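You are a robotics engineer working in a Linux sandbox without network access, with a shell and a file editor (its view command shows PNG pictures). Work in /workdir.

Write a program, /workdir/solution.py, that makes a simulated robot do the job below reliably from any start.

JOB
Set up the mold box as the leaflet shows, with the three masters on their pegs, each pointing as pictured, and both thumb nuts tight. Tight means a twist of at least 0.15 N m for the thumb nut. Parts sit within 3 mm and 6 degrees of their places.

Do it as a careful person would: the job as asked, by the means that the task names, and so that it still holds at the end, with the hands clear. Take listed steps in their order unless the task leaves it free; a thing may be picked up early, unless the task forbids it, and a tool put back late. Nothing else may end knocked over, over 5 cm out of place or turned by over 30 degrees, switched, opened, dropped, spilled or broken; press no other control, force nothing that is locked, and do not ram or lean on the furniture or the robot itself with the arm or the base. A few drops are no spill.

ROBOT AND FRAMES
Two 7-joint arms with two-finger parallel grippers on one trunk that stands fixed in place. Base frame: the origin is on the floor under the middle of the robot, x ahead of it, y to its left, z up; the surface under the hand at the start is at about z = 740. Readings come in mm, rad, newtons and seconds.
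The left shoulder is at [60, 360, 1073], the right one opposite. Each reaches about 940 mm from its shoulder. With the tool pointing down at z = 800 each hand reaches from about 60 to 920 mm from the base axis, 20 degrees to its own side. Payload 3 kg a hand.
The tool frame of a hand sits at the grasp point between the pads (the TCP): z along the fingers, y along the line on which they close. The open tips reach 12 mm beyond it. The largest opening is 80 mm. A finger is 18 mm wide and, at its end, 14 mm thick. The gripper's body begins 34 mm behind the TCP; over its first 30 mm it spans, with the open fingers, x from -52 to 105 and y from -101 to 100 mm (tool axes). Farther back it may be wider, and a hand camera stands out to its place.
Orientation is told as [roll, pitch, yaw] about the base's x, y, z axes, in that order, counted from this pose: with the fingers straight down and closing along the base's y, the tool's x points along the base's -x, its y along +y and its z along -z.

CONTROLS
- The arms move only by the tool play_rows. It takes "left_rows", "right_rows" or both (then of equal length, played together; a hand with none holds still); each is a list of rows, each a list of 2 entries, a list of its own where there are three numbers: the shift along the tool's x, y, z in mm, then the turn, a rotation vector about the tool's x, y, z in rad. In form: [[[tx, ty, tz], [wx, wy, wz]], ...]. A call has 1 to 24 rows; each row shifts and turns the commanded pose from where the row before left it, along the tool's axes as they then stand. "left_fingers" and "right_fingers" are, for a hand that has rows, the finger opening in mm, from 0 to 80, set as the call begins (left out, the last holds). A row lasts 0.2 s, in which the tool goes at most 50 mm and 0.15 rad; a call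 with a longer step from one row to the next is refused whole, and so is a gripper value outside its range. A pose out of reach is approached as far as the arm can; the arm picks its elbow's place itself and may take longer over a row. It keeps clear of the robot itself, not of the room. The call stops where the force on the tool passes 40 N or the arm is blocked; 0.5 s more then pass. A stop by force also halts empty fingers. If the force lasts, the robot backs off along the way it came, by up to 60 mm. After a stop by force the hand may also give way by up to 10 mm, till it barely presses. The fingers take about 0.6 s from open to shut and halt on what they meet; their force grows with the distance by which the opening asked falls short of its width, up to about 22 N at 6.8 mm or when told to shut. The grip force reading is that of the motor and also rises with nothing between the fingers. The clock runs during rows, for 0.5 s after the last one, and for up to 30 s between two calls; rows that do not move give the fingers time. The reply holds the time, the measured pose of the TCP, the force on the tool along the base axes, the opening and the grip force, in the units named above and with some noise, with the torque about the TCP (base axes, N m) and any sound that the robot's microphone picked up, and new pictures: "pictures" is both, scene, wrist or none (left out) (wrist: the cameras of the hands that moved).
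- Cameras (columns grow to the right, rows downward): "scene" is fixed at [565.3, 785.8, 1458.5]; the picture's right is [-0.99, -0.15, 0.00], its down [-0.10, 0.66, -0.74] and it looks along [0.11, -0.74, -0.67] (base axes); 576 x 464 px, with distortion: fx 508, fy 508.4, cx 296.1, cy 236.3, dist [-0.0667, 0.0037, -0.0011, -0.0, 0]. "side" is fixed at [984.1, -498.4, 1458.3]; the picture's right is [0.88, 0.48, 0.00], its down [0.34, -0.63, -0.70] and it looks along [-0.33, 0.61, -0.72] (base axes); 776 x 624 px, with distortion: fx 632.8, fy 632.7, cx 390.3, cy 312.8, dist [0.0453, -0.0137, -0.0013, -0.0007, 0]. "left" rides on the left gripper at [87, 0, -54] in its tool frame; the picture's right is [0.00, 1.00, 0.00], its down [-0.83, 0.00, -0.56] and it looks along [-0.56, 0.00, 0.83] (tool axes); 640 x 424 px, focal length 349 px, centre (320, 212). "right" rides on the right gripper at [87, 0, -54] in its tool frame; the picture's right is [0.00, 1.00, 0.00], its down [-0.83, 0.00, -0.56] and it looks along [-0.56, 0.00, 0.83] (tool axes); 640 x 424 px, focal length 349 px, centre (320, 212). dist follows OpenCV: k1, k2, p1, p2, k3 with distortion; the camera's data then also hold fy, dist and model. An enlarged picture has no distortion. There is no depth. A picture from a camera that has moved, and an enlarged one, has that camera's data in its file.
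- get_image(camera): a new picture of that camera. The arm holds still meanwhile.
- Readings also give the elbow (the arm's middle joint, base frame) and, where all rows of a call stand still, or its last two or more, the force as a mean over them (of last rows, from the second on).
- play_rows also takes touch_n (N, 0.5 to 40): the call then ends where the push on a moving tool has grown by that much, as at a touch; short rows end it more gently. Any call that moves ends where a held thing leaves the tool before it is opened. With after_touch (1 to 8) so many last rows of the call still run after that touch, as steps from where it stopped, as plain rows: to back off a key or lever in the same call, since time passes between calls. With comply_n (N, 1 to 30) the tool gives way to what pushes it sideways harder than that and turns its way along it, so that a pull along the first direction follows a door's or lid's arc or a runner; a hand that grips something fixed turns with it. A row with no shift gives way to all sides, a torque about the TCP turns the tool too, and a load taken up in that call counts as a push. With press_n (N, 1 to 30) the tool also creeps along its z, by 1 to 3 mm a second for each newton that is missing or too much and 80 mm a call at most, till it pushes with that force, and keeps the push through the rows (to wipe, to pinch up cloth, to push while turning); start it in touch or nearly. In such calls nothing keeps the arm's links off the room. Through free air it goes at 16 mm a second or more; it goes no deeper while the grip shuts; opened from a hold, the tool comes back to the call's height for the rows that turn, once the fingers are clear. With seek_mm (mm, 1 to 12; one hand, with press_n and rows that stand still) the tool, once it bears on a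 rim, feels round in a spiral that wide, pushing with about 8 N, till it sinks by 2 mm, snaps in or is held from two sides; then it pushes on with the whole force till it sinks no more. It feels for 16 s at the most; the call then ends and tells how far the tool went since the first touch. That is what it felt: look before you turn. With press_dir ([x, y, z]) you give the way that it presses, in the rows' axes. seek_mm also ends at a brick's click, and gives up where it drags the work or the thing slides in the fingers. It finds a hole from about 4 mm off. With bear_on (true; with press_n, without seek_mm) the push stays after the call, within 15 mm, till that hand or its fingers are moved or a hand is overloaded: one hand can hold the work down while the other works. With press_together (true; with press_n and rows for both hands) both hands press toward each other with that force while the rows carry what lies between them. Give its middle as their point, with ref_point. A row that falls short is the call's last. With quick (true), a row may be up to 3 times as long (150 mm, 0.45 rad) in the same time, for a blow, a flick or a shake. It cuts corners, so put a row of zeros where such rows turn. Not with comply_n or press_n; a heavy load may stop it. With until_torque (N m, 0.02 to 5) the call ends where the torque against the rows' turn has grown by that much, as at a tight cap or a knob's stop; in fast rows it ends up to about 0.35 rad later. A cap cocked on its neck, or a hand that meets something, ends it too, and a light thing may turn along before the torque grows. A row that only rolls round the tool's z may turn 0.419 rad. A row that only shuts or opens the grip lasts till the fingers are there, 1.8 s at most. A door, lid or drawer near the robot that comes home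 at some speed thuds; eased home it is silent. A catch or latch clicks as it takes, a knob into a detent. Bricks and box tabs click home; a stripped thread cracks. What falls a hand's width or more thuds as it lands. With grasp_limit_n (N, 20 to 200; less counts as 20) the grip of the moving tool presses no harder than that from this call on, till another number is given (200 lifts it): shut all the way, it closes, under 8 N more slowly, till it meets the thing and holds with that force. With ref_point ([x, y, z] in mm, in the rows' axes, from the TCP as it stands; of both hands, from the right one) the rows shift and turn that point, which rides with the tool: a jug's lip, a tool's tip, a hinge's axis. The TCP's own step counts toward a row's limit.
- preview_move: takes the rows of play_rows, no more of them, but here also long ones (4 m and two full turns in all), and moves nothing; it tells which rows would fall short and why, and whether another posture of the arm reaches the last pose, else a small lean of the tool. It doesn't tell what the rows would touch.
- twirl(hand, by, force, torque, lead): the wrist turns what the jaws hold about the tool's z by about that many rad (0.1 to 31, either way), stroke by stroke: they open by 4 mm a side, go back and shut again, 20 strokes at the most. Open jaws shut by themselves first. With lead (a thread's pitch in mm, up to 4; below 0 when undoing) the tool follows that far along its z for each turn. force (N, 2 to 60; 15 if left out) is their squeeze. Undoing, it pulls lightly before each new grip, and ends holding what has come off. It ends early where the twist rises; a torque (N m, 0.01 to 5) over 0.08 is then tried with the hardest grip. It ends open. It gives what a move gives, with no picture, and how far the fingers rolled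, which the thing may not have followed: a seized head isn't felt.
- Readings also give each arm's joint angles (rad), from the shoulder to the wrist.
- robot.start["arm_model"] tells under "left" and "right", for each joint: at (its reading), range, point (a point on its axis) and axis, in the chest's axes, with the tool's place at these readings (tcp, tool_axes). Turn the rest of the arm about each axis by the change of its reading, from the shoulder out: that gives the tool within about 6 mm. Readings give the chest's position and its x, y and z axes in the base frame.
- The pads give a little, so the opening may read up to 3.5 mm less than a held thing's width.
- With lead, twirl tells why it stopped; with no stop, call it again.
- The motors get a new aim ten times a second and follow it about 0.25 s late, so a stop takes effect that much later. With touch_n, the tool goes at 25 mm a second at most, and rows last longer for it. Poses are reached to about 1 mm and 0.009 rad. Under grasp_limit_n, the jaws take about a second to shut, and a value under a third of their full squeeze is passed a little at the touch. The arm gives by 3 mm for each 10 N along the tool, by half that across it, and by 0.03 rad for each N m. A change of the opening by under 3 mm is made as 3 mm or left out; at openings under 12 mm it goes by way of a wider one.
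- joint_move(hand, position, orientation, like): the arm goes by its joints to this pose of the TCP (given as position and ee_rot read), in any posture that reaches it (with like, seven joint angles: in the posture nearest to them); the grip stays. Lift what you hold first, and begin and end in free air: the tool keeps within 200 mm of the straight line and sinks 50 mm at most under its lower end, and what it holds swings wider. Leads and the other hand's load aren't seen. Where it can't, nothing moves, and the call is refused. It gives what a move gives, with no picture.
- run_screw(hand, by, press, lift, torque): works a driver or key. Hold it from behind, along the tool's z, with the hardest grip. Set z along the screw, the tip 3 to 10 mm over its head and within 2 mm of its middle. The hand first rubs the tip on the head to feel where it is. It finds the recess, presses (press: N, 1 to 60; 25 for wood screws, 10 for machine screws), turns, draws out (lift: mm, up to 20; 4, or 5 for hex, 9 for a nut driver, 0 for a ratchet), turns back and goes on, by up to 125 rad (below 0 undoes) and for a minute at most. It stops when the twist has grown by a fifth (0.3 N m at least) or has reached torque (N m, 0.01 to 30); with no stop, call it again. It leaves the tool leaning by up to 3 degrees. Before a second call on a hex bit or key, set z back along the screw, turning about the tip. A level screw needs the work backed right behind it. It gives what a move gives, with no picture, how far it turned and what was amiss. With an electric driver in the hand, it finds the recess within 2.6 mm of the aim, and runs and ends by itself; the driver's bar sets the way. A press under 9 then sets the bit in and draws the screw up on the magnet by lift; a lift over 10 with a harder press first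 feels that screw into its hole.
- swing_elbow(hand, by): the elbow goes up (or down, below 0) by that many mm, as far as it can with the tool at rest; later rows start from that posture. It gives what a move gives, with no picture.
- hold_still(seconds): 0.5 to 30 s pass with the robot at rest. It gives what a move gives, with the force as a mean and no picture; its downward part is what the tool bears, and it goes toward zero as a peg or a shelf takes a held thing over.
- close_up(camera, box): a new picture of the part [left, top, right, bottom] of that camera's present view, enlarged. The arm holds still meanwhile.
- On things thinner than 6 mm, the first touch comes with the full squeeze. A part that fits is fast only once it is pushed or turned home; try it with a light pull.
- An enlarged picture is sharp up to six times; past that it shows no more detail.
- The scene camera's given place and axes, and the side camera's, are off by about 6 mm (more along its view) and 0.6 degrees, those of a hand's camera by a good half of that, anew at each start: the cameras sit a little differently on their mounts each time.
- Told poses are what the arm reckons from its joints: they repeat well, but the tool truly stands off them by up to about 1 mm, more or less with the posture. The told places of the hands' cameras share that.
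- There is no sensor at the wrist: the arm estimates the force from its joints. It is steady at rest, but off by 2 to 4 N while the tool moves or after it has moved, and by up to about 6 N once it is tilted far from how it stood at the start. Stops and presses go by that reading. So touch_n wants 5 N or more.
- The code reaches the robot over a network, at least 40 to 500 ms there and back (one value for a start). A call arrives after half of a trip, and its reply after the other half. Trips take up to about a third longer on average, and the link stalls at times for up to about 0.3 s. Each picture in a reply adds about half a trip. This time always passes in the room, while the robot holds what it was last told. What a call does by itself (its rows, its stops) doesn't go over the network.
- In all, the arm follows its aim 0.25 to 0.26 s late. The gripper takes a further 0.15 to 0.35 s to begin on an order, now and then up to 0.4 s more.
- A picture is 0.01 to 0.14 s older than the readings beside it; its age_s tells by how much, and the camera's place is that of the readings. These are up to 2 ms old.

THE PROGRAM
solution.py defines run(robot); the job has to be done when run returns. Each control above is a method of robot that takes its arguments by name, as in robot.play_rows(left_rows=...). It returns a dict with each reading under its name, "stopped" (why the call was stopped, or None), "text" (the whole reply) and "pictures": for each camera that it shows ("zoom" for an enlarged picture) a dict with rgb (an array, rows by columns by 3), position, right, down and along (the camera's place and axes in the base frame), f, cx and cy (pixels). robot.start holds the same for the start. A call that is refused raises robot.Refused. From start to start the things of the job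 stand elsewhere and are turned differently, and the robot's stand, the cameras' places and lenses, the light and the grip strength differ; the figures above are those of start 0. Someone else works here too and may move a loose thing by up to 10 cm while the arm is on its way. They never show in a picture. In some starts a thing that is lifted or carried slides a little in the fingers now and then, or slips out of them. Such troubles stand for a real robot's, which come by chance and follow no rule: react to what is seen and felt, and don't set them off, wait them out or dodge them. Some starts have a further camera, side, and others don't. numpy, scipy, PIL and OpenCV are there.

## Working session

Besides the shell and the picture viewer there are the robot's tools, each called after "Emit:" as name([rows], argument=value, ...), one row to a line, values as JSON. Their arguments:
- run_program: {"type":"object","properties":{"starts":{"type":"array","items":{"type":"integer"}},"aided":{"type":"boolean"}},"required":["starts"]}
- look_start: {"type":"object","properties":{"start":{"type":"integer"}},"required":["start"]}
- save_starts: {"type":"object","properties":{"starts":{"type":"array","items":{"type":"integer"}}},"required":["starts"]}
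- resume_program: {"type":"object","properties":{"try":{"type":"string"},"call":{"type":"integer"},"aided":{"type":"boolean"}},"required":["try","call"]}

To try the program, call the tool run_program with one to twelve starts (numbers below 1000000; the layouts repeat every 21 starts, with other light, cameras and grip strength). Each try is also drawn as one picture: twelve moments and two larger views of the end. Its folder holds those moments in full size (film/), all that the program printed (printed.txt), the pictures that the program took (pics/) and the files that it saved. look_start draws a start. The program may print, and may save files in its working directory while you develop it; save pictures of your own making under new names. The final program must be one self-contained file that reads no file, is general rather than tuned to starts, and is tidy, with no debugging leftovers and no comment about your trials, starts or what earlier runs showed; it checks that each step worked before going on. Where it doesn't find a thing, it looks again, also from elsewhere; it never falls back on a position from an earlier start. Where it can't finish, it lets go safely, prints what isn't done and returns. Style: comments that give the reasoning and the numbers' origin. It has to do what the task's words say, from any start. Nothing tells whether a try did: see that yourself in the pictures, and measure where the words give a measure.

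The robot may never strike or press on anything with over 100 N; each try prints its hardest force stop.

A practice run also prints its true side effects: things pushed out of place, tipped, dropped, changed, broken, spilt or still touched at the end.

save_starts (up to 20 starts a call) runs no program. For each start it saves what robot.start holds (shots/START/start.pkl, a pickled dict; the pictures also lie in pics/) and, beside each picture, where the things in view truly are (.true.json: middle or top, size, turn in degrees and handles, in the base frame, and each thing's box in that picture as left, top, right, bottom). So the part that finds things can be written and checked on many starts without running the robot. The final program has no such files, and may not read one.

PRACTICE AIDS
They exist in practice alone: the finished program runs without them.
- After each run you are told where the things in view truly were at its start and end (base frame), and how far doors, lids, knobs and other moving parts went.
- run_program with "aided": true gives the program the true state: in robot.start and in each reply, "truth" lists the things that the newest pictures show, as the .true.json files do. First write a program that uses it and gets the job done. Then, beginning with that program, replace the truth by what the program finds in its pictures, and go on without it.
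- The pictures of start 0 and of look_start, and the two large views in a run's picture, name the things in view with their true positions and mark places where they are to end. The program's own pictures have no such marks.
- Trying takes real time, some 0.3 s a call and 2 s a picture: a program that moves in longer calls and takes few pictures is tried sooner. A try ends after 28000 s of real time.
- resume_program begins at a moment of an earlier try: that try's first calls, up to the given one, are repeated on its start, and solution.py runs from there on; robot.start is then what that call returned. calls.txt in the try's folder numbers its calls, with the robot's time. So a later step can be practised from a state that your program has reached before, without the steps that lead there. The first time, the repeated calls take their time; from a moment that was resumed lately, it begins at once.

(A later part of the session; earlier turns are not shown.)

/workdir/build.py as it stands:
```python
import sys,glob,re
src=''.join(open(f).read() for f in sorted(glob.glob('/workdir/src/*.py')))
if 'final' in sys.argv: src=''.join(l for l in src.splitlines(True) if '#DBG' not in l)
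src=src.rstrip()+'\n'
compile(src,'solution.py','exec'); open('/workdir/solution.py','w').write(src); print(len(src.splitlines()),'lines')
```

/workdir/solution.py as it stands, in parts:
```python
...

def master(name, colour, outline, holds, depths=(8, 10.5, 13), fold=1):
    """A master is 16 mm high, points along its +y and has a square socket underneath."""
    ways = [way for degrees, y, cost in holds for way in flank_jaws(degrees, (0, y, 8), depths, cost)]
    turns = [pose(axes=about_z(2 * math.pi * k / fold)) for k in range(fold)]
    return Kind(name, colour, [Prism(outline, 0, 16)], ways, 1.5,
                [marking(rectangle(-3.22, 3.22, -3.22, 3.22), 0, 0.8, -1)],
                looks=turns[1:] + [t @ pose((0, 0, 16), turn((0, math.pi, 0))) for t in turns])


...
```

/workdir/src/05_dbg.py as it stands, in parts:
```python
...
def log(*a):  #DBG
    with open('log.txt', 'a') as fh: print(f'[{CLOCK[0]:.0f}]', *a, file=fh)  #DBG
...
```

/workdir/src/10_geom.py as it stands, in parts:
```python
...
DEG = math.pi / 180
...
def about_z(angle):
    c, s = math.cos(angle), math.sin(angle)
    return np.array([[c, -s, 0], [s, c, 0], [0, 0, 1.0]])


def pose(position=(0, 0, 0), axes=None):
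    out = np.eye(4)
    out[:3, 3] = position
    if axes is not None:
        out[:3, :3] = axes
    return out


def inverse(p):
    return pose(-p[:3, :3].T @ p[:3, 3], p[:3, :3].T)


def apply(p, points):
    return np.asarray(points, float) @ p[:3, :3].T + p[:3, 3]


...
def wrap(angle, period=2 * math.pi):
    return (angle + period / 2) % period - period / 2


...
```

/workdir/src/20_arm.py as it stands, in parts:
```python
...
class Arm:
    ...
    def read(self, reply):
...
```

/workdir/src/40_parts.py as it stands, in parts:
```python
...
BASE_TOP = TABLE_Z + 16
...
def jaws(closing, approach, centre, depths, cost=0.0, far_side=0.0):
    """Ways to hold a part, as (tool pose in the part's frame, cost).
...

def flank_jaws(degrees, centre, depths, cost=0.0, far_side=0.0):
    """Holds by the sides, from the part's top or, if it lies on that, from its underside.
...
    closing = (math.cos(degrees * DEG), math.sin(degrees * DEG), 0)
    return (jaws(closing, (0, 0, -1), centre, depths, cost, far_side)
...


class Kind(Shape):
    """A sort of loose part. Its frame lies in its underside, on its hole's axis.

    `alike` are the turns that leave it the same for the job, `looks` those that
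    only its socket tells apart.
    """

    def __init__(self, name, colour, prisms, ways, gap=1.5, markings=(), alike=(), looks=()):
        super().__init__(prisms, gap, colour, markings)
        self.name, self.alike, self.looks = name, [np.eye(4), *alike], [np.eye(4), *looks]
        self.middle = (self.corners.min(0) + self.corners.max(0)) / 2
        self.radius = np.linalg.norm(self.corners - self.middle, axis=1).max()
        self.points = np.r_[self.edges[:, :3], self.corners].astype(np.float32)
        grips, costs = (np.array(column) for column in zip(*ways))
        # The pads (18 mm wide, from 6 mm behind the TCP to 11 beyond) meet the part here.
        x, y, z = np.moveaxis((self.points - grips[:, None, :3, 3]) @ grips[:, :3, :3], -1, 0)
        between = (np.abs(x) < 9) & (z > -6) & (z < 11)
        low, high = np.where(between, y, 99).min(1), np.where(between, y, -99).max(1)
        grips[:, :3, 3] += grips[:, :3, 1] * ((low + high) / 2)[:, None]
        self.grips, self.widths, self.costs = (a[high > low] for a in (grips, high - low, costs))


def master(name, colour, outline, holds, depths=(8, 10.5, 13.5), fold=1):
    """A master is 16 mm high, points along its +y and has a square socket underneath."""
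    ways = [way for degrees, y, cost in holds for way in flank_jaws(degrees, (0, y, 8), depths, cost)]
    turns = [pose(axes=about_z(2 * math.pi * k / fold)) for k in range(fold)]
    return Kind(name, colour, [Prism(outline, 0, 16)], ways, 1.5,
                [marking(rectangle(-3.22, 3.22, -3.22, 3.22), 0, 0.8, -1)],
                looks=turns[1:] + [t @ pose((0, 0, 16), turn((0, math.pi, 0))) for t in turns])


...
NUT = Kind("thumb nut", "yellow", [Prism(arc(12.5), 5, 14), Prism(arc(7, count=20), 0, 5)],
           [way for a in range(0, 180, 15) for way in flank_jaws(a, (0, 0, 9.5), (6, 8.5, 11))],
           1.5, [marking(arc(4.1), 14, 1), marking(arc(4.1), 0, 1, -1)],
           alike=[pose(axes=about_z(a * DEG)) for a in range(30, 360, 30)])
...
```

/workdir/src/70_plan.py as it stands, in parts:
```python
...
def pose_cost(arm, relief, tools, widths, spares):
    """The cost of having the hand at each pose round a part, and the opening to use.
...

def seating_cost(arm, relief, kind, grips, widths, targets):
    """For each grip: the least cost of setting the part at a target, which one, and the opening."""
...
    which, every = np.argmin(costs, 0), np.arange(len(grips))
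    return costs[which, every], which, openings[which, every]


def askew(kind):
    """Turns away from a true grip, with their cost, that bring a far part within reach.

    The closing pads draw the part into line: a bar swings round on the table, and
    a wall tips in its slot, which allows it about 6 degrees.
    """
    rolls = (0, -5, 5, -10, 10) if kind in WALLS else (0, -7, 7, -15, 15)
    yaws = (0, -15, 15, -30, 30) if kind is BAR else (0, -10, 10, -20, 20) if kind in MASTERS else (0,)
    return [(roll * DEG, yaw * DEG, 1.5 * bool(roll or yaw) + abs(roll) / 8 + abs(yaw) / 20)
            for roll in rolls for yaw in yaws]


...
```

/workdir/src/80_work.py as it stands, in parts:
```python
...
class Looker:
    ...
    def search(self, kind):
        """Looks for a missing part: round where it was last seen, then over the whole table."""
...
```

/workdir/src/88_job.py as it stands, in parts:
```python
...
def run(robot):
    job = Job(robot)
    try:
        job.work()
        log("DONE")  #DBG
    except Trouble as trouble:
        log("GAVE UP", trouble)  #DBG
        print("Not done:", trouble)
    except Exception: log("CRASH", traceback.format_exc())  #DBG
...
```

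```bash
cd /workdir; export OMP_NUM_THREADS=1 OPENBLAS_NUM_THREADS=1; python - <<'E'
p='src/40_parts.py'; s=open(p).read()
old=s[s.index("def flank_jaws("):s.index("class Kind(")]
new='''def flank_jaws(degrees, centre, depths, cost=0.0, far_side=0.0):
    """Holds by the sides, from the part's top or, if it lies on that, from its underside.
    Those are only shallow, which leaves room for the hand that takes it over."""
    closing = (math.cos(degrees * DEG), math.sin(degrees * DEG), 0)
    return (jaws(closing, (0, 0, -1), centre, depths, cost, far_side)
            + jaws(closing, (0, 0, 1), centre, depths[-1:], cost))


'''
s=s.replace(old,new).replace("depths=(8, 10.5, 13), fold=1","depths=(8, 10.5, 13.5), fold=1")
open(p,'w').write(s)
p='src/70_plan.py'; s=open(p).read()
old=s[s.index("def seating_cost("):s.index("def askew(")]
new='''def seating_cost(arm, relief, kind, grips, widths, targets):
    """For each grip: the least cost of setting the part at a target, which one, and the opening."""
    # A nut is turned about the tool's axis, so that has to be the nut's; and as the hand
    # sinks less than the nut does, the grip must be a deep one.
    apt = (grips[:, 2, 2] < -math.cos(5 * DEG)) & (grips[:, 2, 3] < 19) | (kind is not NUT)
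    costs, openings = np.full((2, len(targets), len(grips)), np.inf)
    for k, target in enumerate(targets if apt.any() else ()):
        costs[k, apt], openings[k, apt] = pose_cost(arm, relief, target @ grips[apt], widths[apt], (12, 7))
    which, every = np.argmin(costs, 0), np.arange(len(grips))
    return costs[which, every], which, openings[which, every]


'''
s=s.replace(old,new); open(p,'w').write(s)
p='src/88_job.py'; s=open(p).read()
s=s.replace('''    except Exception: log("CRASH", traceback.format_exc())  #DBG
''','''    except Exception: log("CRASH", traceback.format_exc())  #DBG
    score(robot)  #DBG
''')
open(p,'w').write(s)
E
cat >> src/05_dbg.py <<'E'
def score(robot):  #DBG
    T = robot.get_image(camera='scene').get('truth')  #DBG
    if not T: return  #DBG
    B = [t for t in T if 'base' in t['name']]  #DBG
    if not B: return log('SCORE no base')  #DBG
    back = inverse(pose((*B[0]['centre'][:2], BASE_TOP), about_z(B[0]['yaw'] * DEG))); bad = []; n = 0  #DBG
    want = {'heart': (34, 0, 8, 0, 360), 'star': (0, 0, 8, 0, 72), 'drop': (34, 0, 8, 0, 360), 'short': (56, 0, 16, 90, 180), 'long': (0, 36, 16, 0, 180), 'clamp': (75, 0, 42.5, 90, 180), 'thumb': (75, 0, 56.5, 0, 1)}  #DBG
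    for t in T:  #DBG
        w = want.get(t['name'].split()[0])  #DBG
        if w:  #DBG
            n += 1; c = np.abs(apply(back, t['centre'])); a = wrap(t['yaw'] - B[0]['yaw'] - w[3], w[4])  #DBG
            if np.abs(c[:2] - w[:2]).max() > 2.6 or abs(c[2] - w[2]) > 1.1 or abs(a) > 5 or t['tilt'] > 3: bad.append((t['name'], (c - w[:3]).round(1).tolist(), a, t['tilt']))  #DBG
    log('SCORE', 'BAD' if bad else 'ok', n, bad)  #DBG
E
cat > tmp/sum.py <<'E'
"""sum.py RUNPREFIX [pattern]: the noteworthy lines of each log"""
import sys,glob,re
pat=sys.argv[2] if len(sys.argv)>2 else 'TROUBLE|CRASH|GAVE|SCORE|hand over| drag |Error'
for d in sorted(glob.glob(f'/workdir/runs/{sys.argv[1]}*'),key=lambda d:int(d.split('start')[-1])):
    try: L=open(d+'/log.txt').read().splitlines()
    except OSError: print(d,'no log'); continue
    s=int(d.split('start')[-1]); c=lambda w:sum(w in l for l in L)
    print(f"== {s} (L{s%21}) {L[-1].split(']')[0][1:]}s aside {c(' aside ')} seek {c(' sought ')} twirl {c(' twirl ')} {'DONE' if c('] DONE') else 'NOT DONE'}")
    step=''
    for l in L:
        if ' STEP ' in l: step=l.split('STEP ')[1].split(' (')[0]
        if re.search(pat,l) and 'SCORE ok 11' not in l: print('   ',step[:6],l[:190])
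E
python tmp/t16.py | grep -E "drop|star|nut"; python build.py
```

```text
import 2.0440239906311035 {'heart': 960, 'star': 900, 'drop': 960, 'short wall': 1730, 'long wall': 1938, 'clamp bar': 1788, 'thumb nut': 2880} 706
thumb nut left 8.0 (0.0 0.0 -1.5 | 127.3 127.3 0.0) -> 12 -1.4 2.4 (0.0 0.0 15.5 | 0.0 0.0 -0.0) (array([-0.1, -1. , -0.1]), array([0.1, 1. , 0.1])) 1.0s
thumb nut right 8.0 (0.0 0.0 -1.5 | 127.3 -127.3 0.0) -> 12 -2.2 1.7 (0.0 0.0 15.5 | 0.0 0.0 -0.0) (array([0. , 1. , 0.1]), array([-0. , -1. , -0.1])) 1.1s
drop left 8.0 (0.0 -2.3 -5.5 | 84.5 158.9 0.0) -> 12 0.7 4.5 (0.0 2.2 21.5 | 0.0 0.0 -0.0) (array([-0.1, -1. , -0.1]), array([0.1, 1. , 0.1])) 1.3s
drop right 8.0 (0.0 -2.3 -5.5 | 84.5 158.9 0.0) -> 12 0.1 4.0 (0.0 2.2 21.5 | 0.0 0.0 180.0) (array([0. , 1. , 0.1]), array([-0. , -1. , -0.1])) 1.8s
star left 8.0 (0.0 1.4 -5.5 | 180.0 -0.0 0.0) -> 10 -0.8 3.0 (0.0 1.4 21.5 | 0.0 0.0 -0.0) (array([-0.1, -1. , -0.1]), array([0.1, 1. , 0.1])) 1.5s
star right 8.0 (0.0 1.4 -5.5 | 0.0 180.0 0.0) -> 10 -1.3 2.6 (0.0 1.4 21.5 | 0.0 0.0 180.0) (array([0. , 1. , 0.1]), array([-0. , -1. , -0.1])) 2.2s
2161 lines
```

Emit:
run_program(starts=[13,5,18,1,2,12], aided=true)

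```text
start 13: the program ran to its end; ended at 1257 s after 375 calls; force stops 0; side effects: none; picture: runs/008_start13/film.png
truly, at the start (base frame, mm): mold base middle [785.0, 21.0, 779.0], turned 173.0 degrees; heart master middle [623.0, -259.0, 748.0], turned -161.0 degrees; star master middle [567.0, -208.0, 748.0], turned 110.0 degrees; drop master middle [692.0, -136.0, 756.0], turned -100.0 degrees; short wall middle [674.0, 290.0, 769.0], turned -90.0 degrees; long wall middle [728.0, 290.0, 769.0], turned -90.0 degrees; clamp bar middle [586.0, -104.0, 747.0], turned -142.0 degrees; short wall middle [782.0, 290.0, 769.0], turned -90.0 degrees; long wall middle [836.0, 290.0, 769.0], turned -90.0 degrees; clamp bar middle [892.0, -240.0, 747.0], turned 89.0 degrees; thumb nut middle [715.0, -202.0, 755.0], turned -27.0 degrees; thumb nut middle [600.0, 112.0, 747.0], turned 110.0 degrees
truly, at the end (base frame, mm): mold base middle [698.0, 36.0, 779.0], turned 175.0 degrees; heart master middle [731.0, 32.0, 764.0], turned 175.0 degrees; star master middle [697.0, 34.0, 764.0], turned 174.0 degrees; drop master middle [663.0, 36.0, 764.0], turned 175.0 degrees; short wall middle [753.0, 30.0, 772.0], turned -95.0 degrees; long wall middle [701.0, 71.0, 772.0], turned 175.0 degrees; clamp bar middle [773.0, 28.0, 799.0], turned -96.0 degrees; short wall middle [642.0, 41.0, 772.0], turned -95.0 degrees; long wall middle [695.0, 0.0, 772.0], turned -5.0 degrees; clamp bar middle [624.0, 43.0, 799.0], turned 86.0 degrees; thumb nut middle [623.0, 43.0, 813.0], turned -145.0 degrees; thumb nut middle [772.0, 29.0, 813.0], turned -140.0 degrees; leaflet middle [1042.0, -79.0, 873.0], turned -84.0 degrees
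Trying again: the thumb nut doesn't go in

start 5: the program ran to its end; ended at 1027 s after 433 calls; force stops 0; side effects: none; picture: runs/008_start5/film.png
truly, at the start (base frame, mm): mold base middle [831.0, 151.0, 779.0], turned -76.0 degrees; heart master middle [652.0, 131.0, 748.0], turned -68.0 degrees; star master middle [588.0, 140.0, 748.0], turned 83.0 degrees; drop master middle [863.0, -156.0, 756.0], turned -64.0 degrees; short wall middle [724.0, 390.0, 769.0], turned -90.0 degrees; long wall middle [778.0, 390.0, 769.0], turned -90.0 degrees; clamp bar middle [802.0, -206.0, 751.0], turned -77.0 degrees; short wall middle [832.0, 390.0, 769.0], turned -90.0 degrees; long wall middle [886.0, 390.0, 769.0], turned -90.0 degrees; clamp bar middle [722.0, -228.0, 747.0], turned -65.0 degrees; thumb nut middle [685.0, 206.0, 747.0], turned -139.0 degrees; thumb nut middle [620.0, -52.0, 747.0], turned 94.0 degrees
truly, at the end (base frame, mm): mold base middle [763.0, 128.0, 779.0], turned -102.0 degrees; heart master middle [771.0, 161.0, 764.0], turned -102.0 degrees; star master middle [764.0, 128.0, 764.0], turned -102.0 degrees; drop master middle [758.0, 94.0, 764.0], turned -102.0 degrees; short wall middle [775.0, 183.0, 772.0], turned -12.0 degrees; long wall middle [798.0, 121.0, 772.0], turned -102.0 degrees; clamp bar middle [747.0, 54.0, 799.0], turned -13.0 degrees; short wall middle [751.0, 73.0, 772.0], turned -12.0 degrees; long wall middle [728.0, 136.0, 772.0], turned -102.0 degrees; clamp bar middle [779.0, 201.0, 799.0], turned -16.0 degrees; thumb nut middle [779.0, 201.0, 814.0], turned -85.0 degrees; thumb nut middle [747.0, 54.0, 814.0], turned 124.0 degrees; leaflet middle [1109.0, 83.0, 873.0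], turned -95.0 degrees
Trying again: the drop isn't in the fingers as it should be
Trying again: the drop isn't in the fingers as it should be
Trying again: the thumb nut doesn't go in
Trying again: the base is not where it was
Trying again: the base is not where it was
Trying again: the base is not where it was
Trying again: the base is not where it was
Trying again: the base is not where it was
Trying again: the base is not where it was
Trying again: the base is not where it was
Not done: the base is not where it was

start 18: the program ran to its end; ended at 838 s after 338 calls; force stops 0; side effects: none; picture: runs/008_start18/film.png
truly, at the start (base frame, mm): mold base middle [738.0, 11.0, 779.0], turned 116.0 degrees; heart master middle [714.0, -190.0, 756.0], turned 96.0 degrees; star master middle [501.0, -164.0, 748.0], turned 10.0 degrees; drop master middle [744.0, -316.0, 756.0], turned -113.0 degrees; short wall middle [624.0, 240.0, 769.0], turned -90.0 degrees; long wall middle [678.0, 240.0, 769.0], turned -90.0 degrees; clamp bar middle [528.0, -243.0, 747.0], turned -2.0 degrees; short wall middle [732.0, 240.0, 769.0], turned -90.0 degrees; long wall middle [786.0, 240.0, 769.0], turned -90.0 degrees; clamp bar middle [530.0, -61.0, 747.0], turned 48.0 degrees; thumb nut middle [620.0, -406.0, 747.0], turned 116.0 degrees; thumb nut middle [855.0, -266.0, 747.0], turned 19.0 degrees
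truly, at the end (base frame, mm): mold base middle [721.0, -1.0, 779.0], turned 108.0 degrees; heart master middle [732.0, -33.0, 764.0], turned 109.0 degrees; star master middle [720.0, -1.0, 764.0], turned 108.0 degrees; drop master middle [708.0, 30.0, 764.0], turned 108.0 degrees; short wall middle [739.0, -54.0, 772.0], turned 18.0 degrees; long wall middle [755.0, 11.0, 772.0], turned -72.0 degrees; clamp bar middle [745.0, -73.0, 799.0], turned 19.0 degrees; short wall middle [704.0, 52.0, 772.0], turned 18.0 degrees; long wall middle [687.0, -12.0, 772.0], turned -72.0 degrees; clamp bar middle [698.0, 70.0, 799.0], turned -161.0 degrees; thumb nut middle [745.0, -72.0, 813.0], turned 32.0 degrees; thumb nut middle [698.0, 70.0, 813.0], turned 31.0 degrees
Trying again: the long wall doesn't go in
Trying again: the long wall doesn't go in

start 1: the program ran to its end; ended at 210 s after 108 calls; force stops 0; side effects: none; picture: runs/008_start1/film.png
truly, at the start (base frame, mm): mold base middle [608.0, 104.0, 779.0], turned 142.0 degrees; heart master middle [480.0, -87.0, 748.0], turned 144.0 degrees; star master middle [812.0, 20.0, 748.0], turned 123.0 degrees; drop master middle [771.0, -261.0, 748.0], turned -61.0 degrees; short wall middle [624.0, 340.0, 769.0], turned -90.0 degrees; long wall middle [678.0, 340.0, 769.0], turned -90.0 degrees; clamp bar middle [752.0, -164.0, 759.0], turned 38.0 degrees; short wall middle [732.0, 340.0, 769.0], turned -90.0 degrees; long wall middle [786.0, 340.0, 769.0], turned -90.0 degrees; clamp bar middle [603.0, -238.0, 750.0], turned -67.0 degrees; thumb nut middle [660.0, -127.0, 755.0], turned -124.0 degrees; thumb nut middle [606.0, -74.0, 755.0], turned -70.0 degrees
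truly, at the end (base frame, mm): mold base middle [608.0, 104.0, 779.0], turned 142.0 degrees; heart master middle [480.0, -87.0, 748.0], turned 144.0 degrees; star master middle [631.0, -27.0, 752.0], turned -113.0 degrees; drop master middle [771.0, -261.0, 748.0], turned -61.0 degrees; short wall middle [624.0, 340.0, 769.0], turned -90.0 degrees; long wall middle [678.0, 340.0, 769.0], turned -90.0 degrees; clamp bar middle [752.0, -164.0, 759.0], turned 38.0 degrees; short wall middle [732.0, 340.0, 769.0], turned -90.0 degrees; long wall middle [786.0, 340.0, 769.0], turned -90.0 degrees; clamp bar middle [603.0, -238.0, 750.0], turned -67.0 degrees; thumb nut middle [660.0, -127.0, 755.0], turned -124.0 degrees; thumb nut middle [606.0, -74.0, 755.0], turned -70.0 degrees; leaflet middle [994.0, -1.0, 873.0], turned -91.0 degrees
Trying again: the star slipped out of the fingers
Trying again: the star can't be gripped where it lies
Trying again: the star can't be gripped where it lies
Trying again: the star can't be gripped where it lies
Trying again: the star can't be gripped where it lies
Trying again: the star can't be gripped where it lies
Trying again: the star can't be gripped where it lies
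Not done: the star can't be gripped where it lies

start 2: the program ran to its end; ended at 906 s after 341 calls; force stops 0; side effects: none; picture: runs/008_start2/film.png
truly, at the start (base frame, mm): mold base middle [742.0, 201.0, 779.0], turned 104.0 degrees; heart master middle [889.0, -55.0, 748.0], turned -6.0 degrees; star master middle [563.0, 251.0, 748.0], turned 146.0 degrees; drop master middle [590.0, 94.0, 748.0], turned 50.0 degrees; short wall middle [674.0, 440.0, 769.0], turned -90.0 degrees; long wall middle [728.0, 440.0, 769.0], turned -90.0 degrees; clamp bar middle [714.0, -144.0, 747.0], turned -14.0 degrees; short wall middle [782.0, 440.0, 769.0], turned -90.0 degrees; long wall middle [836.0, 440.0, 769.0], turned -90.0 degrees; clamp bar middle [900.0, 195.0, 747.0], turned 90.0 degrees; thumb nut middle [528.0, -14.0, 747.0], turned -54.0 degrees; thumb nut middle [724.0, -28.0, 755.0], turned -163.0 degrees
truly, at the end (base frame, mm): mold base middle [735.0, 202.0, 779.0], turned 103.0 degrees; heart master middle [743.0, 169.0, 764.0], turned 103.0 degrees; star master middle [734.0, 202.0, 764.0], turned 103.0 degrees; drop master middle [725.0, 235.0, 764.0], turned 103.0 degrees; short wall middle [748.0, 148.0, 772.0], turned -167.0 degrees; long wall middle [770.0, 210.0, 772.0], turned -77.0 degrees; clamp bar middle [753.0, 129.0, 799.0], turned -167.0 degrees; short wall middle [723.0, 256.0, 772.0], turned 13.0 degrees; long wall middle [700.0, 194.0, 772.0], turned -77.0 degrees; clamp bar middle [719.0, 276.0, 799.0], turned 13.0 degrees; thumb nut middle [752.0, 129.0, 813.0], turned -70.0 degrees; thumb nut middle [718.0, 275.0, 813.0], turned 118.0 degrees

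start 12: the program ran to its end; ended at 911 s after 379 calls; force stops 1, the hardest at 40 N; side effects: none; picture: runs/008_start12/film.png
truly, at the start (base frame, mm): mold base middle [741.0, 210.0, 779.0], turned -85.0 degrees; heart master middle [776.0, -130.0, 752.0], turned 67.0 degrees; star master middle [555.0, 107.0, 748.0], turned -56.0 degrees; drop master middle [582.0, 170.0, 748.0], turned 53.0 degrees; short wall middle [624.0, 440.0, 769.0], turned -90.0 degrees; long wall middle [678.0, 440.0, 769.0], turned -90.0 degrees; clamp bar middle [547.0, -131.0, 747.0], turned 154.0 degrees; short wall middle [732.0, 440.0, 769.0], turned -90.0 degrees; long wall middle [786.0, 440.0, 769.0], turned -90.0 degrees; clamp bar middle [531.0, 27.0, 747.0], turned 133.0 degrees; thumb nut middle [812.0, 64.0, 750.0], turned -159.0 degrees; thumb nut middle [870.0, -106.0, 747.0], turned 34.0 degrees
truly, at the end (base frame, mm): mold base middle [735.0, 211.0, 779.0], turned -84.0 degrees; heart master middle [731.0, 245.0, 764.0], turned -85.0 degrees; star master middle [736.0, 211.0, 764.0], turned -85.0 degrees; drop master middle [741.0, 178.0, 764.0], turned -85.0 degrees; short wall middle [740.0, 155.0, 772.0], turned -174.0 degrees; long wall middle [771.0, 214.0, 772.0], turned -84.0 degrees; clamp bar middle [728.0, 286.0, 799.0], turned 5.0 degrees; short wall middle [729.0, 267.0, 772.0], turned 6.0 degrees; long wall middle [699.0, 208.0, 772.0], turned -84.0 degrees; clamp bar middle [742.0, 136.0, 799.0], turned 6.0 degrees; thumb nut middle [727.0, 286.0, 813.0], turned -26.0 degrees; thumb nut middle [742.0, 137.0, 813.0], turned 160.0 degrees
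Trying again: the thumb nut can't be passed from this grip
Trying again: the thumb nut can't be passed from this grip
Trying again: the thumb nut can't be passed from this grip
Trying again: the thumb nut can't be passed from this grip
```

```bash
cd /workdir && ls && wc -l src/*.py && ls runs 2>/dev/null | tail -20; python tmp/sum.py 008 | head -150
```

```text
build.py
pics
runs
shots
solution.py
src
start0
tmp
    37 src/05_dbg.py
    94 src/10_geom.py
   186 src/20_arm.py
   126 src/30_shape.py
   212 src/40_parts.py
    55 src/45_colour.py
   125 src/50_fit.py
   204 src/55_find.py
   219 src/60_scene.py
   258 src/70_plan.py
   208 src/80_work.py
   223 src/85_job.py
   214 src/88_job.py
  2161 total
005_start19
006_start0
006_start1
006_start10
006_start12
006_start13
006_start14
006_start16
006_start18
006_start2
006_start3
006_start5
006_start7
007_start6
008_start1
008_start12
008_start13
008_start18
008_start2
008_start5
== 1 (L1) 208s aside 1 seek 0 twirl 0 NOT DONE
    star [138] TROUBLE the star slipped out of the fingers
    star [146] TROUBLE the star can't be gripped where it lies
    star [160] TROUBLE the star can't be gripped where it lies
    star [172] TROUBLE the star can't be gripped where it lies
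    star [183] TROUBLE the star can't be gripped where it lies
    star [196] TROUBLE the star can't be gripped where it lies
    star [208] TROUBLE the star can't be gripped where it lies
    star [208] GAVE UP the star can't be gripped where it lies
    star [208] SCORE BAD 11 [('heart master', [-17.3, 229.3, 0.0], 2.0, 0), ('star master', [98.8, 89.1, -4.0], 33.0, 90), ('drop master', [319.2, 187.3, 0.0], 157.0, 0), ('short wall', [76.7, 195.8,
== 2 (L2) 906s aside 3 seek 2 twirl 6 DONE
== 5 (L5) 1026s aside 3 seek 6 twirl 4 NOT DONE
     [64]  drag left (849.6 78.6 795.0 | -4.1 -23.8 -19.3) [-116.    0.    0.] (-3.3 -56.4 -0.0 | -0.0 0.0 -48.4) [-32.90202992  26.01235392]
    drop [250] TROUBLE the drop isn't in the fingers as it should be
    drop [278] TROUBLE the drop isn't in the fingers as it should be
    thumb  [657] TROUBLE the thumb nut doesn't go in
    thumb  [971] TROUBLE the base is not where it was
    thumb  [980] TROUBLE the base is not where it was
    thumb  [991] TROUBLE the base is not where it was
    thumb  [1003] TROUBLE the base is not where it was
    thumb  [1011] TROUBLE the base is not where it was
    thumb  [1018] TROUBLE the base is not where it was
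    thumb  [1026] TROUBLE the base is not where it was
    thumb  [1026] GAVE UP the base is not where it was
    thumb  [1026] SCORE BAD 11 [('thumb nut', [-0.3, 0.5, 1.5], 0.0, 0), ('thumb nut', [0.7, 0.3, 1.5], 0.0, 0)]
== 12 (L12) 911s aside 7 seek 4 twirl 6 DONE
    thumb  [628] TROUBLE the thumb nut can't be passed from this grip
    thumb  [628] TROUBLE the thumb nut can't be passed from this grip
    thumb  [666] TROUBLE the thumb nut can't be passed from this grip
    thumb  [666] TROUBLE the thumb nut can't be passed from this grip
== 13 (L13) 1256s aside 2 seek 3 twirl 10 NOT DONE
     [63]  drag left (711.6 30.1 795.0 | 0.0 0.0 -26.9) [-98.  17.   0.] (99.9 -2.7 -0.0 | -0.0 -0.0 -1.4) [-67.82046668  27.67613178]
     [126]  drag left (690.6 35.3 794.6 | 0.0 0.0 -27.2) [-75.  13.   0.] (76.0 -1.7 0.0 | 0.0 0.0 -1.0) [-46.84169903  25.72183907]
     [153]  drag left (787.6 20.8 795.0 | -2.6 -11.8 -24.9) [-23.   8.   0.] (23.4 -2.0 0.0 | -0.0 -0.0 2.4) [ 2.38636436 26.19836208]
    thumb  [598] TROUBLE the thumb nut doesn't go in
    thumb  [1256] CRASH Traceback (most recent call last):
    thumb  AttributeError: 'NoneType' object has no attribute 'kind'
    thumb  [1256] SCORE BAD 11 [('drop master', [0.9, 3.1, 0.0], 0.0, 0)]
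== 18 (L18) 838s aside 0 seek 6 twirl 6 DONE
     [57]  drag right (771.7 -56.5 795.0 | 1.2 -5.9 23.1) [-30. -11.   0.] (1.4 13.7 -0.0 | -0.0 0.0 -13.9) [ 6.07577183 26.77040729]
    long w [309] TROUBLE the long wall doesn't go in
    long w [319] TROUBLE the long wall doesn't go in
    thumb  [838] SCORE BAD 11 [('drop master', [-0.5, 2.8, 0.0], 0.0, 0)]
```

```bash
cd /workdir && cat src/05_dbg.py src/10_geom.py src/20_arm.py; ls src; cat build.py
```

```text
import pickle, time, traceback  #DBG
def log(*a):  #DBG
    with open('log.txt', 'a') as fh: print(f'[{CLOCK[0]:.0f}]', *a, file=fh)  #DBG
CLOCK = [0]; SEEN = []  #DBG
def said(reply):  #DBG
    keys = ('clock', 'left_', 'right_', 'chest', 'left joints allow', 'right joints allow')  #DBG
    return ' | '.join(l for l in reply['text'].splitlines() if l.strip() and not l.startswith(keys))[:330]  #DBG
def keep(view, reply):  #DBG
    view.truth = reply.get('truth'); view.number = len(SEEN); SEEN.append(1)  #DBG
    d = {k: v for k, v in view.__dict__.items() if k not in ('rgb', 'cache')}  #DBG
    d['png'] = cv2.imencode('.jpg', view.rgb.astype(np.uint8), [1, 97, cv2.IMWRITE_JPEG_SAMPLING_FACTOR, cv2.IMWRITE_JPEG_SAMPLING_FACTOR_444])[1]  #DBG
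    with open('views.pkl', 'ab') as fh: pickle.dump(d, fh)  #DBG
    return view  #DBG
def note(tag, view, **kw):  #DBG
    with open('notes.pkl', 'ab') as fh: pickle.dump(dict(tag=tag, number=view.number, **kw), fh)  #DBG
def fmt(p, ref=None):  #DBG
    d = difference(p, np.eye(4) if ref is None else ref)  #DBG
    return '(%.1f %.1f %.1f | %.1f %.1f %.1f)' % (*d[:3], *(d[3:] / DEG))  #DBG
def versus(kind, place, view):  #DBG
    c = apply(place, kind.middle if kind is not BASE else (0, 0, 23.5))  #DBG
    T = [t for t in view.truth or [] if getattr(kind, 'name', 'base') in t['name']]  #DBG
    if not T: return ''  #DBG
    t = min(T, key=lambda t: np.linalg.norm(c - t['centre']))  #DBG
    return 'true-est %s dyaw %.0f tilt %s' % ((t['centre'] - c).round(1).tolist(), wrap(t['yaw'] * DEG - heading(place)) / DEG, t['tilt'])  #DBG
def score(robot):  #DBG
    T = robot.get_image(camera='scene').get('truth')  #DBG
    if not T: return  #DBG
    B = [t for t in T if 'base' in t['name']]  #DBG
    if not B: return log('SCORE no base')  #DBG
    back = inverse(pose((*B[0]['centre'][:2], BASE_TOP), about_z(B[0]['yaw'] * DEG))); bad = []; n = 0  #DBG
    want = {'heart': (34, 0, 8, 0, 360), 'star': (0, 0, 8, 0, 72), 'drop': (34, 0, 8, 0, 360), 'short': (56, 0, 16, 90, 180), 'long': (0, 36, 16, 0, 180), 'clamp': (75, 0, 42.5, 90, 180), 'thumb': (75, 0, 56.5, 0, 1)}  #DBG
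    for t in T:  #DBG
        w = want.get(t['name'].split()[0])  #DBG
        if w:  #DBG
            n += 1; c = np.abs(apply(back, t['centre'])); a = wrap(t['yaw'] - B[0]['yaw'] - w[3], w[4])  #DBG
            if np.abs(c[:2] - w[:2]).max() > 2.6 or abs(c[2] - w[2]) > 1.1 or abs(a) > 5 or t['tilt'] > 3: bad.append((t['name'], (c - w[:3]).round(1).tolist(), a, t['tilt']))  #DBG
    log('SCORE', 'BAD' if bad else 'ok', n, bad)  #DBG
import collections
import copy
import math

import cv2
import numpy as np
from scipy.linalg import block_diag
from scipy.optimize import least_squares
from scipy.spatial.transform import Rotation

# ---------------------------------------------------------------------------
# Rigid motions. Poses are 4x4 matrices; lengths are mm, angles rad.
# ---------------------------------------------------------------------------

DEG = math.pi / 180
TABLE_Z = 740.0
DOWN = np.diag([-1.0, 1.0, -1.0])  # the tool's axes at roll = pitch = yaw = 0


def turn(vector):
    return cv2.Rodrigues(np.asarray(vector, float))[0]


def turn_of(matrix):
    return Rotation.from_matrix(matrix).as_rotvec()


def about_z(angle):
    c, s = math.cos(angle), math.sin(angle)
    return np.array([[c, -s, 0], [s, c, 0], [0, 0, 1.0]])


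def pose(position=(0, 0, 0), axes=None):
    out = np.eye(4)
    out[:3, 3] = position
    if axes is not None:
        out[:3, :3] = axes
    return out


def inverse(p):
    return pose(-p[:3, :3].T @ p[:3, 3], p[:3, :3].T)


def apply(p, points):
    return np.asarray(points, float) @ p[:3, :3].T + p[:3, 3]


def shifted(p, by):
    """The pose, or each of an array of them, moved along the base's axes."""
    return pose(by) @ p


def raised(p, by):
    return shifted(p, (0, 0, by))


def unit(v):
    v = np.asarray(v, float)
    return v / np.maximum(np.linalg.norm(v, axis=-1, keepdims=True), 1e-12)


def wrap(angle, period=2 * math.pi):
    return (angle + period / 2) % period - period / 2


def heading(p):
    return math.atan2(p[1, 0], p[0, 0])


def tilt(p):
    """Angle between the pose's z and straight up."""
    return math.acos(np.clip(p[2, 2], -1, 1))


def swing(a, b):
    """The smallest rotation that takes the direction a to b."""
    axis = np.cross(a, b)
    if np.linalg.norm(axis) < 1e-9 and np.dot(a, b) < 0:
        return turn(math.pi * unit(np.cross(a, (0.6, 0.8, 0.01))))
    return turn(unit(axis) * math.atan2(np.linalg.norm(axis), np.dot(a, b)))


def apart(a, b):
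    """Distance and angle between two poses."""
    return (np.linalg.norm(a[:3, 3] - b[:3, 3]),
            np.linalg.norm(turn_of(a[:3, :3].T @ b[:3, :3])))


def tool_axes(yaw, lean=0.0):
    """Fingers down; a positive lean about the closing line lifts the camera."""
    return about_z(yaw) @ DOWN @ turn((0, lean, 0))


# ---------------------------------------------------------------------------
# The arms
# ---------------------------------------------------------------------------

# Link lengths, from the joint points in robot.start["arm_model"].
UPPER_ARM, FOREARM, WRIST_OFFSET, WRIST_TO_TCP = 326.6, 392.8, 88.0, 207.0
FOREARM_KINK = math.atan2(82.5, 384.0)  # joint 5's axis against the elbow-wrist line
FULL_STRETCH = UPPER_ARM + FOREARM
STILL = [[0.0, 0.0, 0.0], [0.0, 0.0, 0.0]]
# Where a hand camera is meant to sit on its tool (the brief's figures).
CAMERA_NOMINAL = pose((87, 0, -54), np.array(
    [[0, 1, 0], [-0.8269, 0, -0.5623], [-0.5623, 0, 0.8269]]).T)


class Trouble(Exception):
    """A step didn't work; the caller looks again and retries, or gives up."""


class View:
    """A picture with its pinhole camera, and the hand's state if it rides on one."""

    def __init__(self, picture, arm):
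        self.rgb = np.asarray(picture["rgb"], np.float32)
        self.f, self.centre = picture["f"], np.array([picture["cx"], picture["cy"]])
        self.tool = told_camera(picture) @ inverse(arm.told_mount)
        self.camera = self.tool @ arm.mount
        self.opening, self.hand, self.table = arm.opening, arm.name, arm.table
        self.size = np.array(self.rgb.shape[1::-1])
        self.cache = {}

    def project(self, points):
        """Pixels (whole numbers are pixel centres) and depths of base-frame points."""
        local = apply(inverse(self.camera), points)
        depth = local[..., 2]
        pixels = self.f * local[..., :2] / np.maximum(depth, 1.0)[..., None]
        return pixels + self.centre - 0.5, depth

    def rays(self, pixels):
        xy = (np.asarray(pixels, float) + 0.5 - self.centre) / self.f
        return unit(np.concatenate([xy, np.ones_like(xy[..., :1])], -1) @ self.camera[:3, :3].T)

    def on_level(self, pixels, z):
        rays, eye = self.rays(pixels), self.camera[:3, 3]
        return eye + rays * ((z - eye[2]) / np.minimum(rays[..., 2:], -1e-3))

    def shows(self, pixels, margin=0):
        return np.all((pixels >= margin) & (pixels <= self.size - 1 - margin), -1)


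def told_camera(picture):
    axes = np.array([picture["right"], picture["down"], picture["along"]], float).T
    u, _, vt = np.linalg.svd(axes)
    return pose(picture["position"], u @ vt)


class Arm:
    """Moves one hand to absolute poses and takes its camera's pictures."""

    def __init__(self, robot, name):
        self.robot, self.name = robot, name
        start = robot.start
        model = start["arm_model"][name]
        self.shoulder = np.array(start["chest position"]) + model["point"][0]
        # The left arm counts its last joint with the tool's yaw, the right against it.
        sign = math.copysign(1, model["axis"][6][2])
        self.twist_range = sorted(sign * q for q in model["range"][6])
        self.side = 1 if name == "left" else -1
        self.read(start)
        self.aim = self.at.copy()
        picture = start["pictures"][name]
        self.lens = picture["f"], np.array(np.shape(picture["rgb"])[1::-1])
        self.told_mount = inverse(self.at) @ told_camera(picture)
        self.mount = self.told_mount.copy()
        self.table = None  # the table's colour as this hand's camera has it
        self.load = None  # the part in the fingers, its pose in the tool's frame

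    def read(self, reply):
        axes = Rotation.from_euler("xyz", reply[self.name + "_ee_rot"]).as_matrix() @ DOWN
        self.at = pose(reply[self.name + "_position"], axes)
        self.opening = reply[self.name + "_gripper_width"]
        self.force = np.array(reply[self.name + "_force"], float)
        self.torque = np.array(reply[self.name + "_wrist_torque"], float)
        self.reply = reply
        CLOCK[0] = reply["clock"]  #DBG

    def posture(self, tools):
        """For tool poses: mm of stretch to spare, and the last joint's twist.

        The elbow is taken to stand in the upright plane through shoulder and
        wrist, which is how the arm carries it over this table.
        """
        tools = np.asarray(tools)
        x, z = tools[..., :3, 0], tools[..., :3, 2]
        behind = tools[..., :3, 3] - WRIST_TO_TCP * z - self.shoulder
        fore = unit(behind * (1, 1, 0))
        for _ in range(6):
            out = unit(fore - z * np.sum(fore * z, -1, keepdims=True))
            wrist = behind - WRIST_OFFSET * out
            span = np.linalg.norm(wrist, axis=-1)
            bend = np.arccos(np.clip((span ** 2 + FOREARM ** 2 - UPPER_ARM ** 2)
                                     / (2 * span * FOREARM), -1, 1))
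            slope = (np.arcsin(wrist[..., 2] / span) - bend - FOREARM_KINK)[..., None]
            fore = unit(wrist * (1, 1, 0)) * np.cos(slope) + np.sin(slope) * (0, 0, 1)
        twist = np.arctan2(np.sum(np.cross(out, x) * z, -1), -np.sum(out * x, -1))
        middle = np.mean(self.twist_range)
        return FULL_STRETCH - span, middle + wrap(twist - middle)

    def slack(self, tools):
        """Stretch to spare (mm) and twist to spare (rad); both positive where it reaches."""
        spare, twist = self.posture(tools)
        return spare, np.minimum(twist - self.twist_range[0], self.twist_range[1] - twist)

    def path(self, start, goal, step):
        """Poses on the straight way, turning the way round that the last joint allows."""
        leans = [turn_of(swing((0, 0, -1), p[:3, 2])) for p in (start, goal)]
        yaws = [heading(turn(-lean) @ p[:3, :3] @ DOWN) for lean, p in zip(leans, (start, goal))]
        bearings = [math.atan2(*(p[:2, 3] - self.shoulder[:2])[::-1]) for p in (start, goal)]
        twists = self.posture([start, goal])[1]
        rough = twists[1] - twists[0] + bearings[1] - bearings[0]
        spin = rough + wrap(yaws[1] - yaws[0] - rough)
        shift = goal[:3, 3] - start[:3, 3]
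        # A row may turn 0.15 rad at most.
        count = max(1, math.ceil(np.linalg.norm(shift) / step),
                    math.ceil(math.hypot(spin, np.linalg.norm(leans[1] - leans[0])) / 0.125))
        return [pose(start[:3, 3] + k * shift,
                     turn(leans[0] + k * (leans[1] - leans[0])) @ tool_axes(yaws[0] + k * spin))
                for k in np.arange(1, count + 1) / count]

    def play(self, poses, fingers=None, **options):
        """Runs through the poses; returns why the arm stopped early, or None."""
        if fingers is not None:
            options[self.name + "_fingers"] = float(np.clip(fingers, 0, 80))
        for first in range(0, len(poses), 24):
            rows, last = [], self.aim
            for p in poses[first:first + 24]:
                change = inverse(last) @ p
                rows.append([change[:3, 3].tolist(), turn_of(change[:3, :3]).tolist()])
                last = p
            self.read(self.robot.play_rows(**{self.name + "_rows": rows}, **options))
            self.aim = last
            if self.reply["stopped"] or options.keys() & {"press_n"}: log("   <", self.name, said(self.reply))  #DBG
            distance, angle = apart(self.at, self.aim)
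            # Rows count from the commanded pose. It is kept while the arm follows it
            # within its 1 mm and 0.009 rad; else the robot has put it where the tool is.
            if self.reply["stopped"] or distance > 3.5 or angle > 0.035 or "press_n" in options:
                self.aim = self.at.copy()
            if self.reply["stopped"]:
                return self.reply["stopped"]
        return None

    def move(self, *goals, step=45.0, fingers=None, **options):
        poses, last = [], self.aim
        for goal in goals:
            poses += self.path(last, goal, step)
            last = goal
        return self.play(poses, fingers, **options)

    def creep(self, goal, step=10.0, **options):
        """A short move that allows for the lag of half a millimetre that friction leaves."""
        return self.move(goal @ inverse(self.at) @ self.aim, step=step, **options)

    def press(self, force, rows=3, **options):
        """Pushes straight down with this force, however the tool leans."""
        return self.play([self.aim] * rows, press_n=force, press_dir=(-self.aim[2, :3]).tolist(), **options)

    def set_fingers(self, opening):
        # The gripper may take 0.75 s to begin and 0.6 s to travel; the call adds 0.5 s.
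        self.play([self.aim] * 4, opening)

    def picture(self):
        reply = self.robot.get_image(camera=self.name)
        return keep(View(reply["pictures"][self.name], self), reply)  #DBG
        return View(reply["pictures"][self.name], self)

    def close_up(self, point, radius):
        """An enlarged picture of what lies within the radius of the point."""
        x, y, depth = apply(inverse(self.at @ self.mount), point)
        f, size = self.lens
        # It gains detail up to six times.
        half = size * np.clip(f * radius / depth / size[1], 1 / 12, 1 / 2)
        middle = np.clip(f * np.array([x, y]) / depth + size / 2, half, size - half)
        reply = self.robot.close_up(camera=self.name, box=[int(v) for v in (*(middle - half), *(middle + half))])
        return keep(View(reply["pictures"]["zoom"], self), reply)  #DBG
        return View(reply["pictures"]["zoom"], self)


05_dbg.py
10_geom.py
20_arm.py
30_shape.py
40_parts.py
45_colour.py
50_fit.py
55_find.py
60_scene.py
70_plan.py
80_work.py
85_job.py
88_job.py
import sys,glob,re
src=''.join(open(f).read() for f in sorted(glob.glob('/workdir/src/*.py')))
if 'final' in sys.argv: src=''.join(l for l in src.splitlines(True) if '#DBG' not in l)
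src=src.rstrip()+'\n'
compile(src,'solution.py','exec'); open('/workdir/solution.py','w').write(src); print(len(src.splitlines()),'lines')
```

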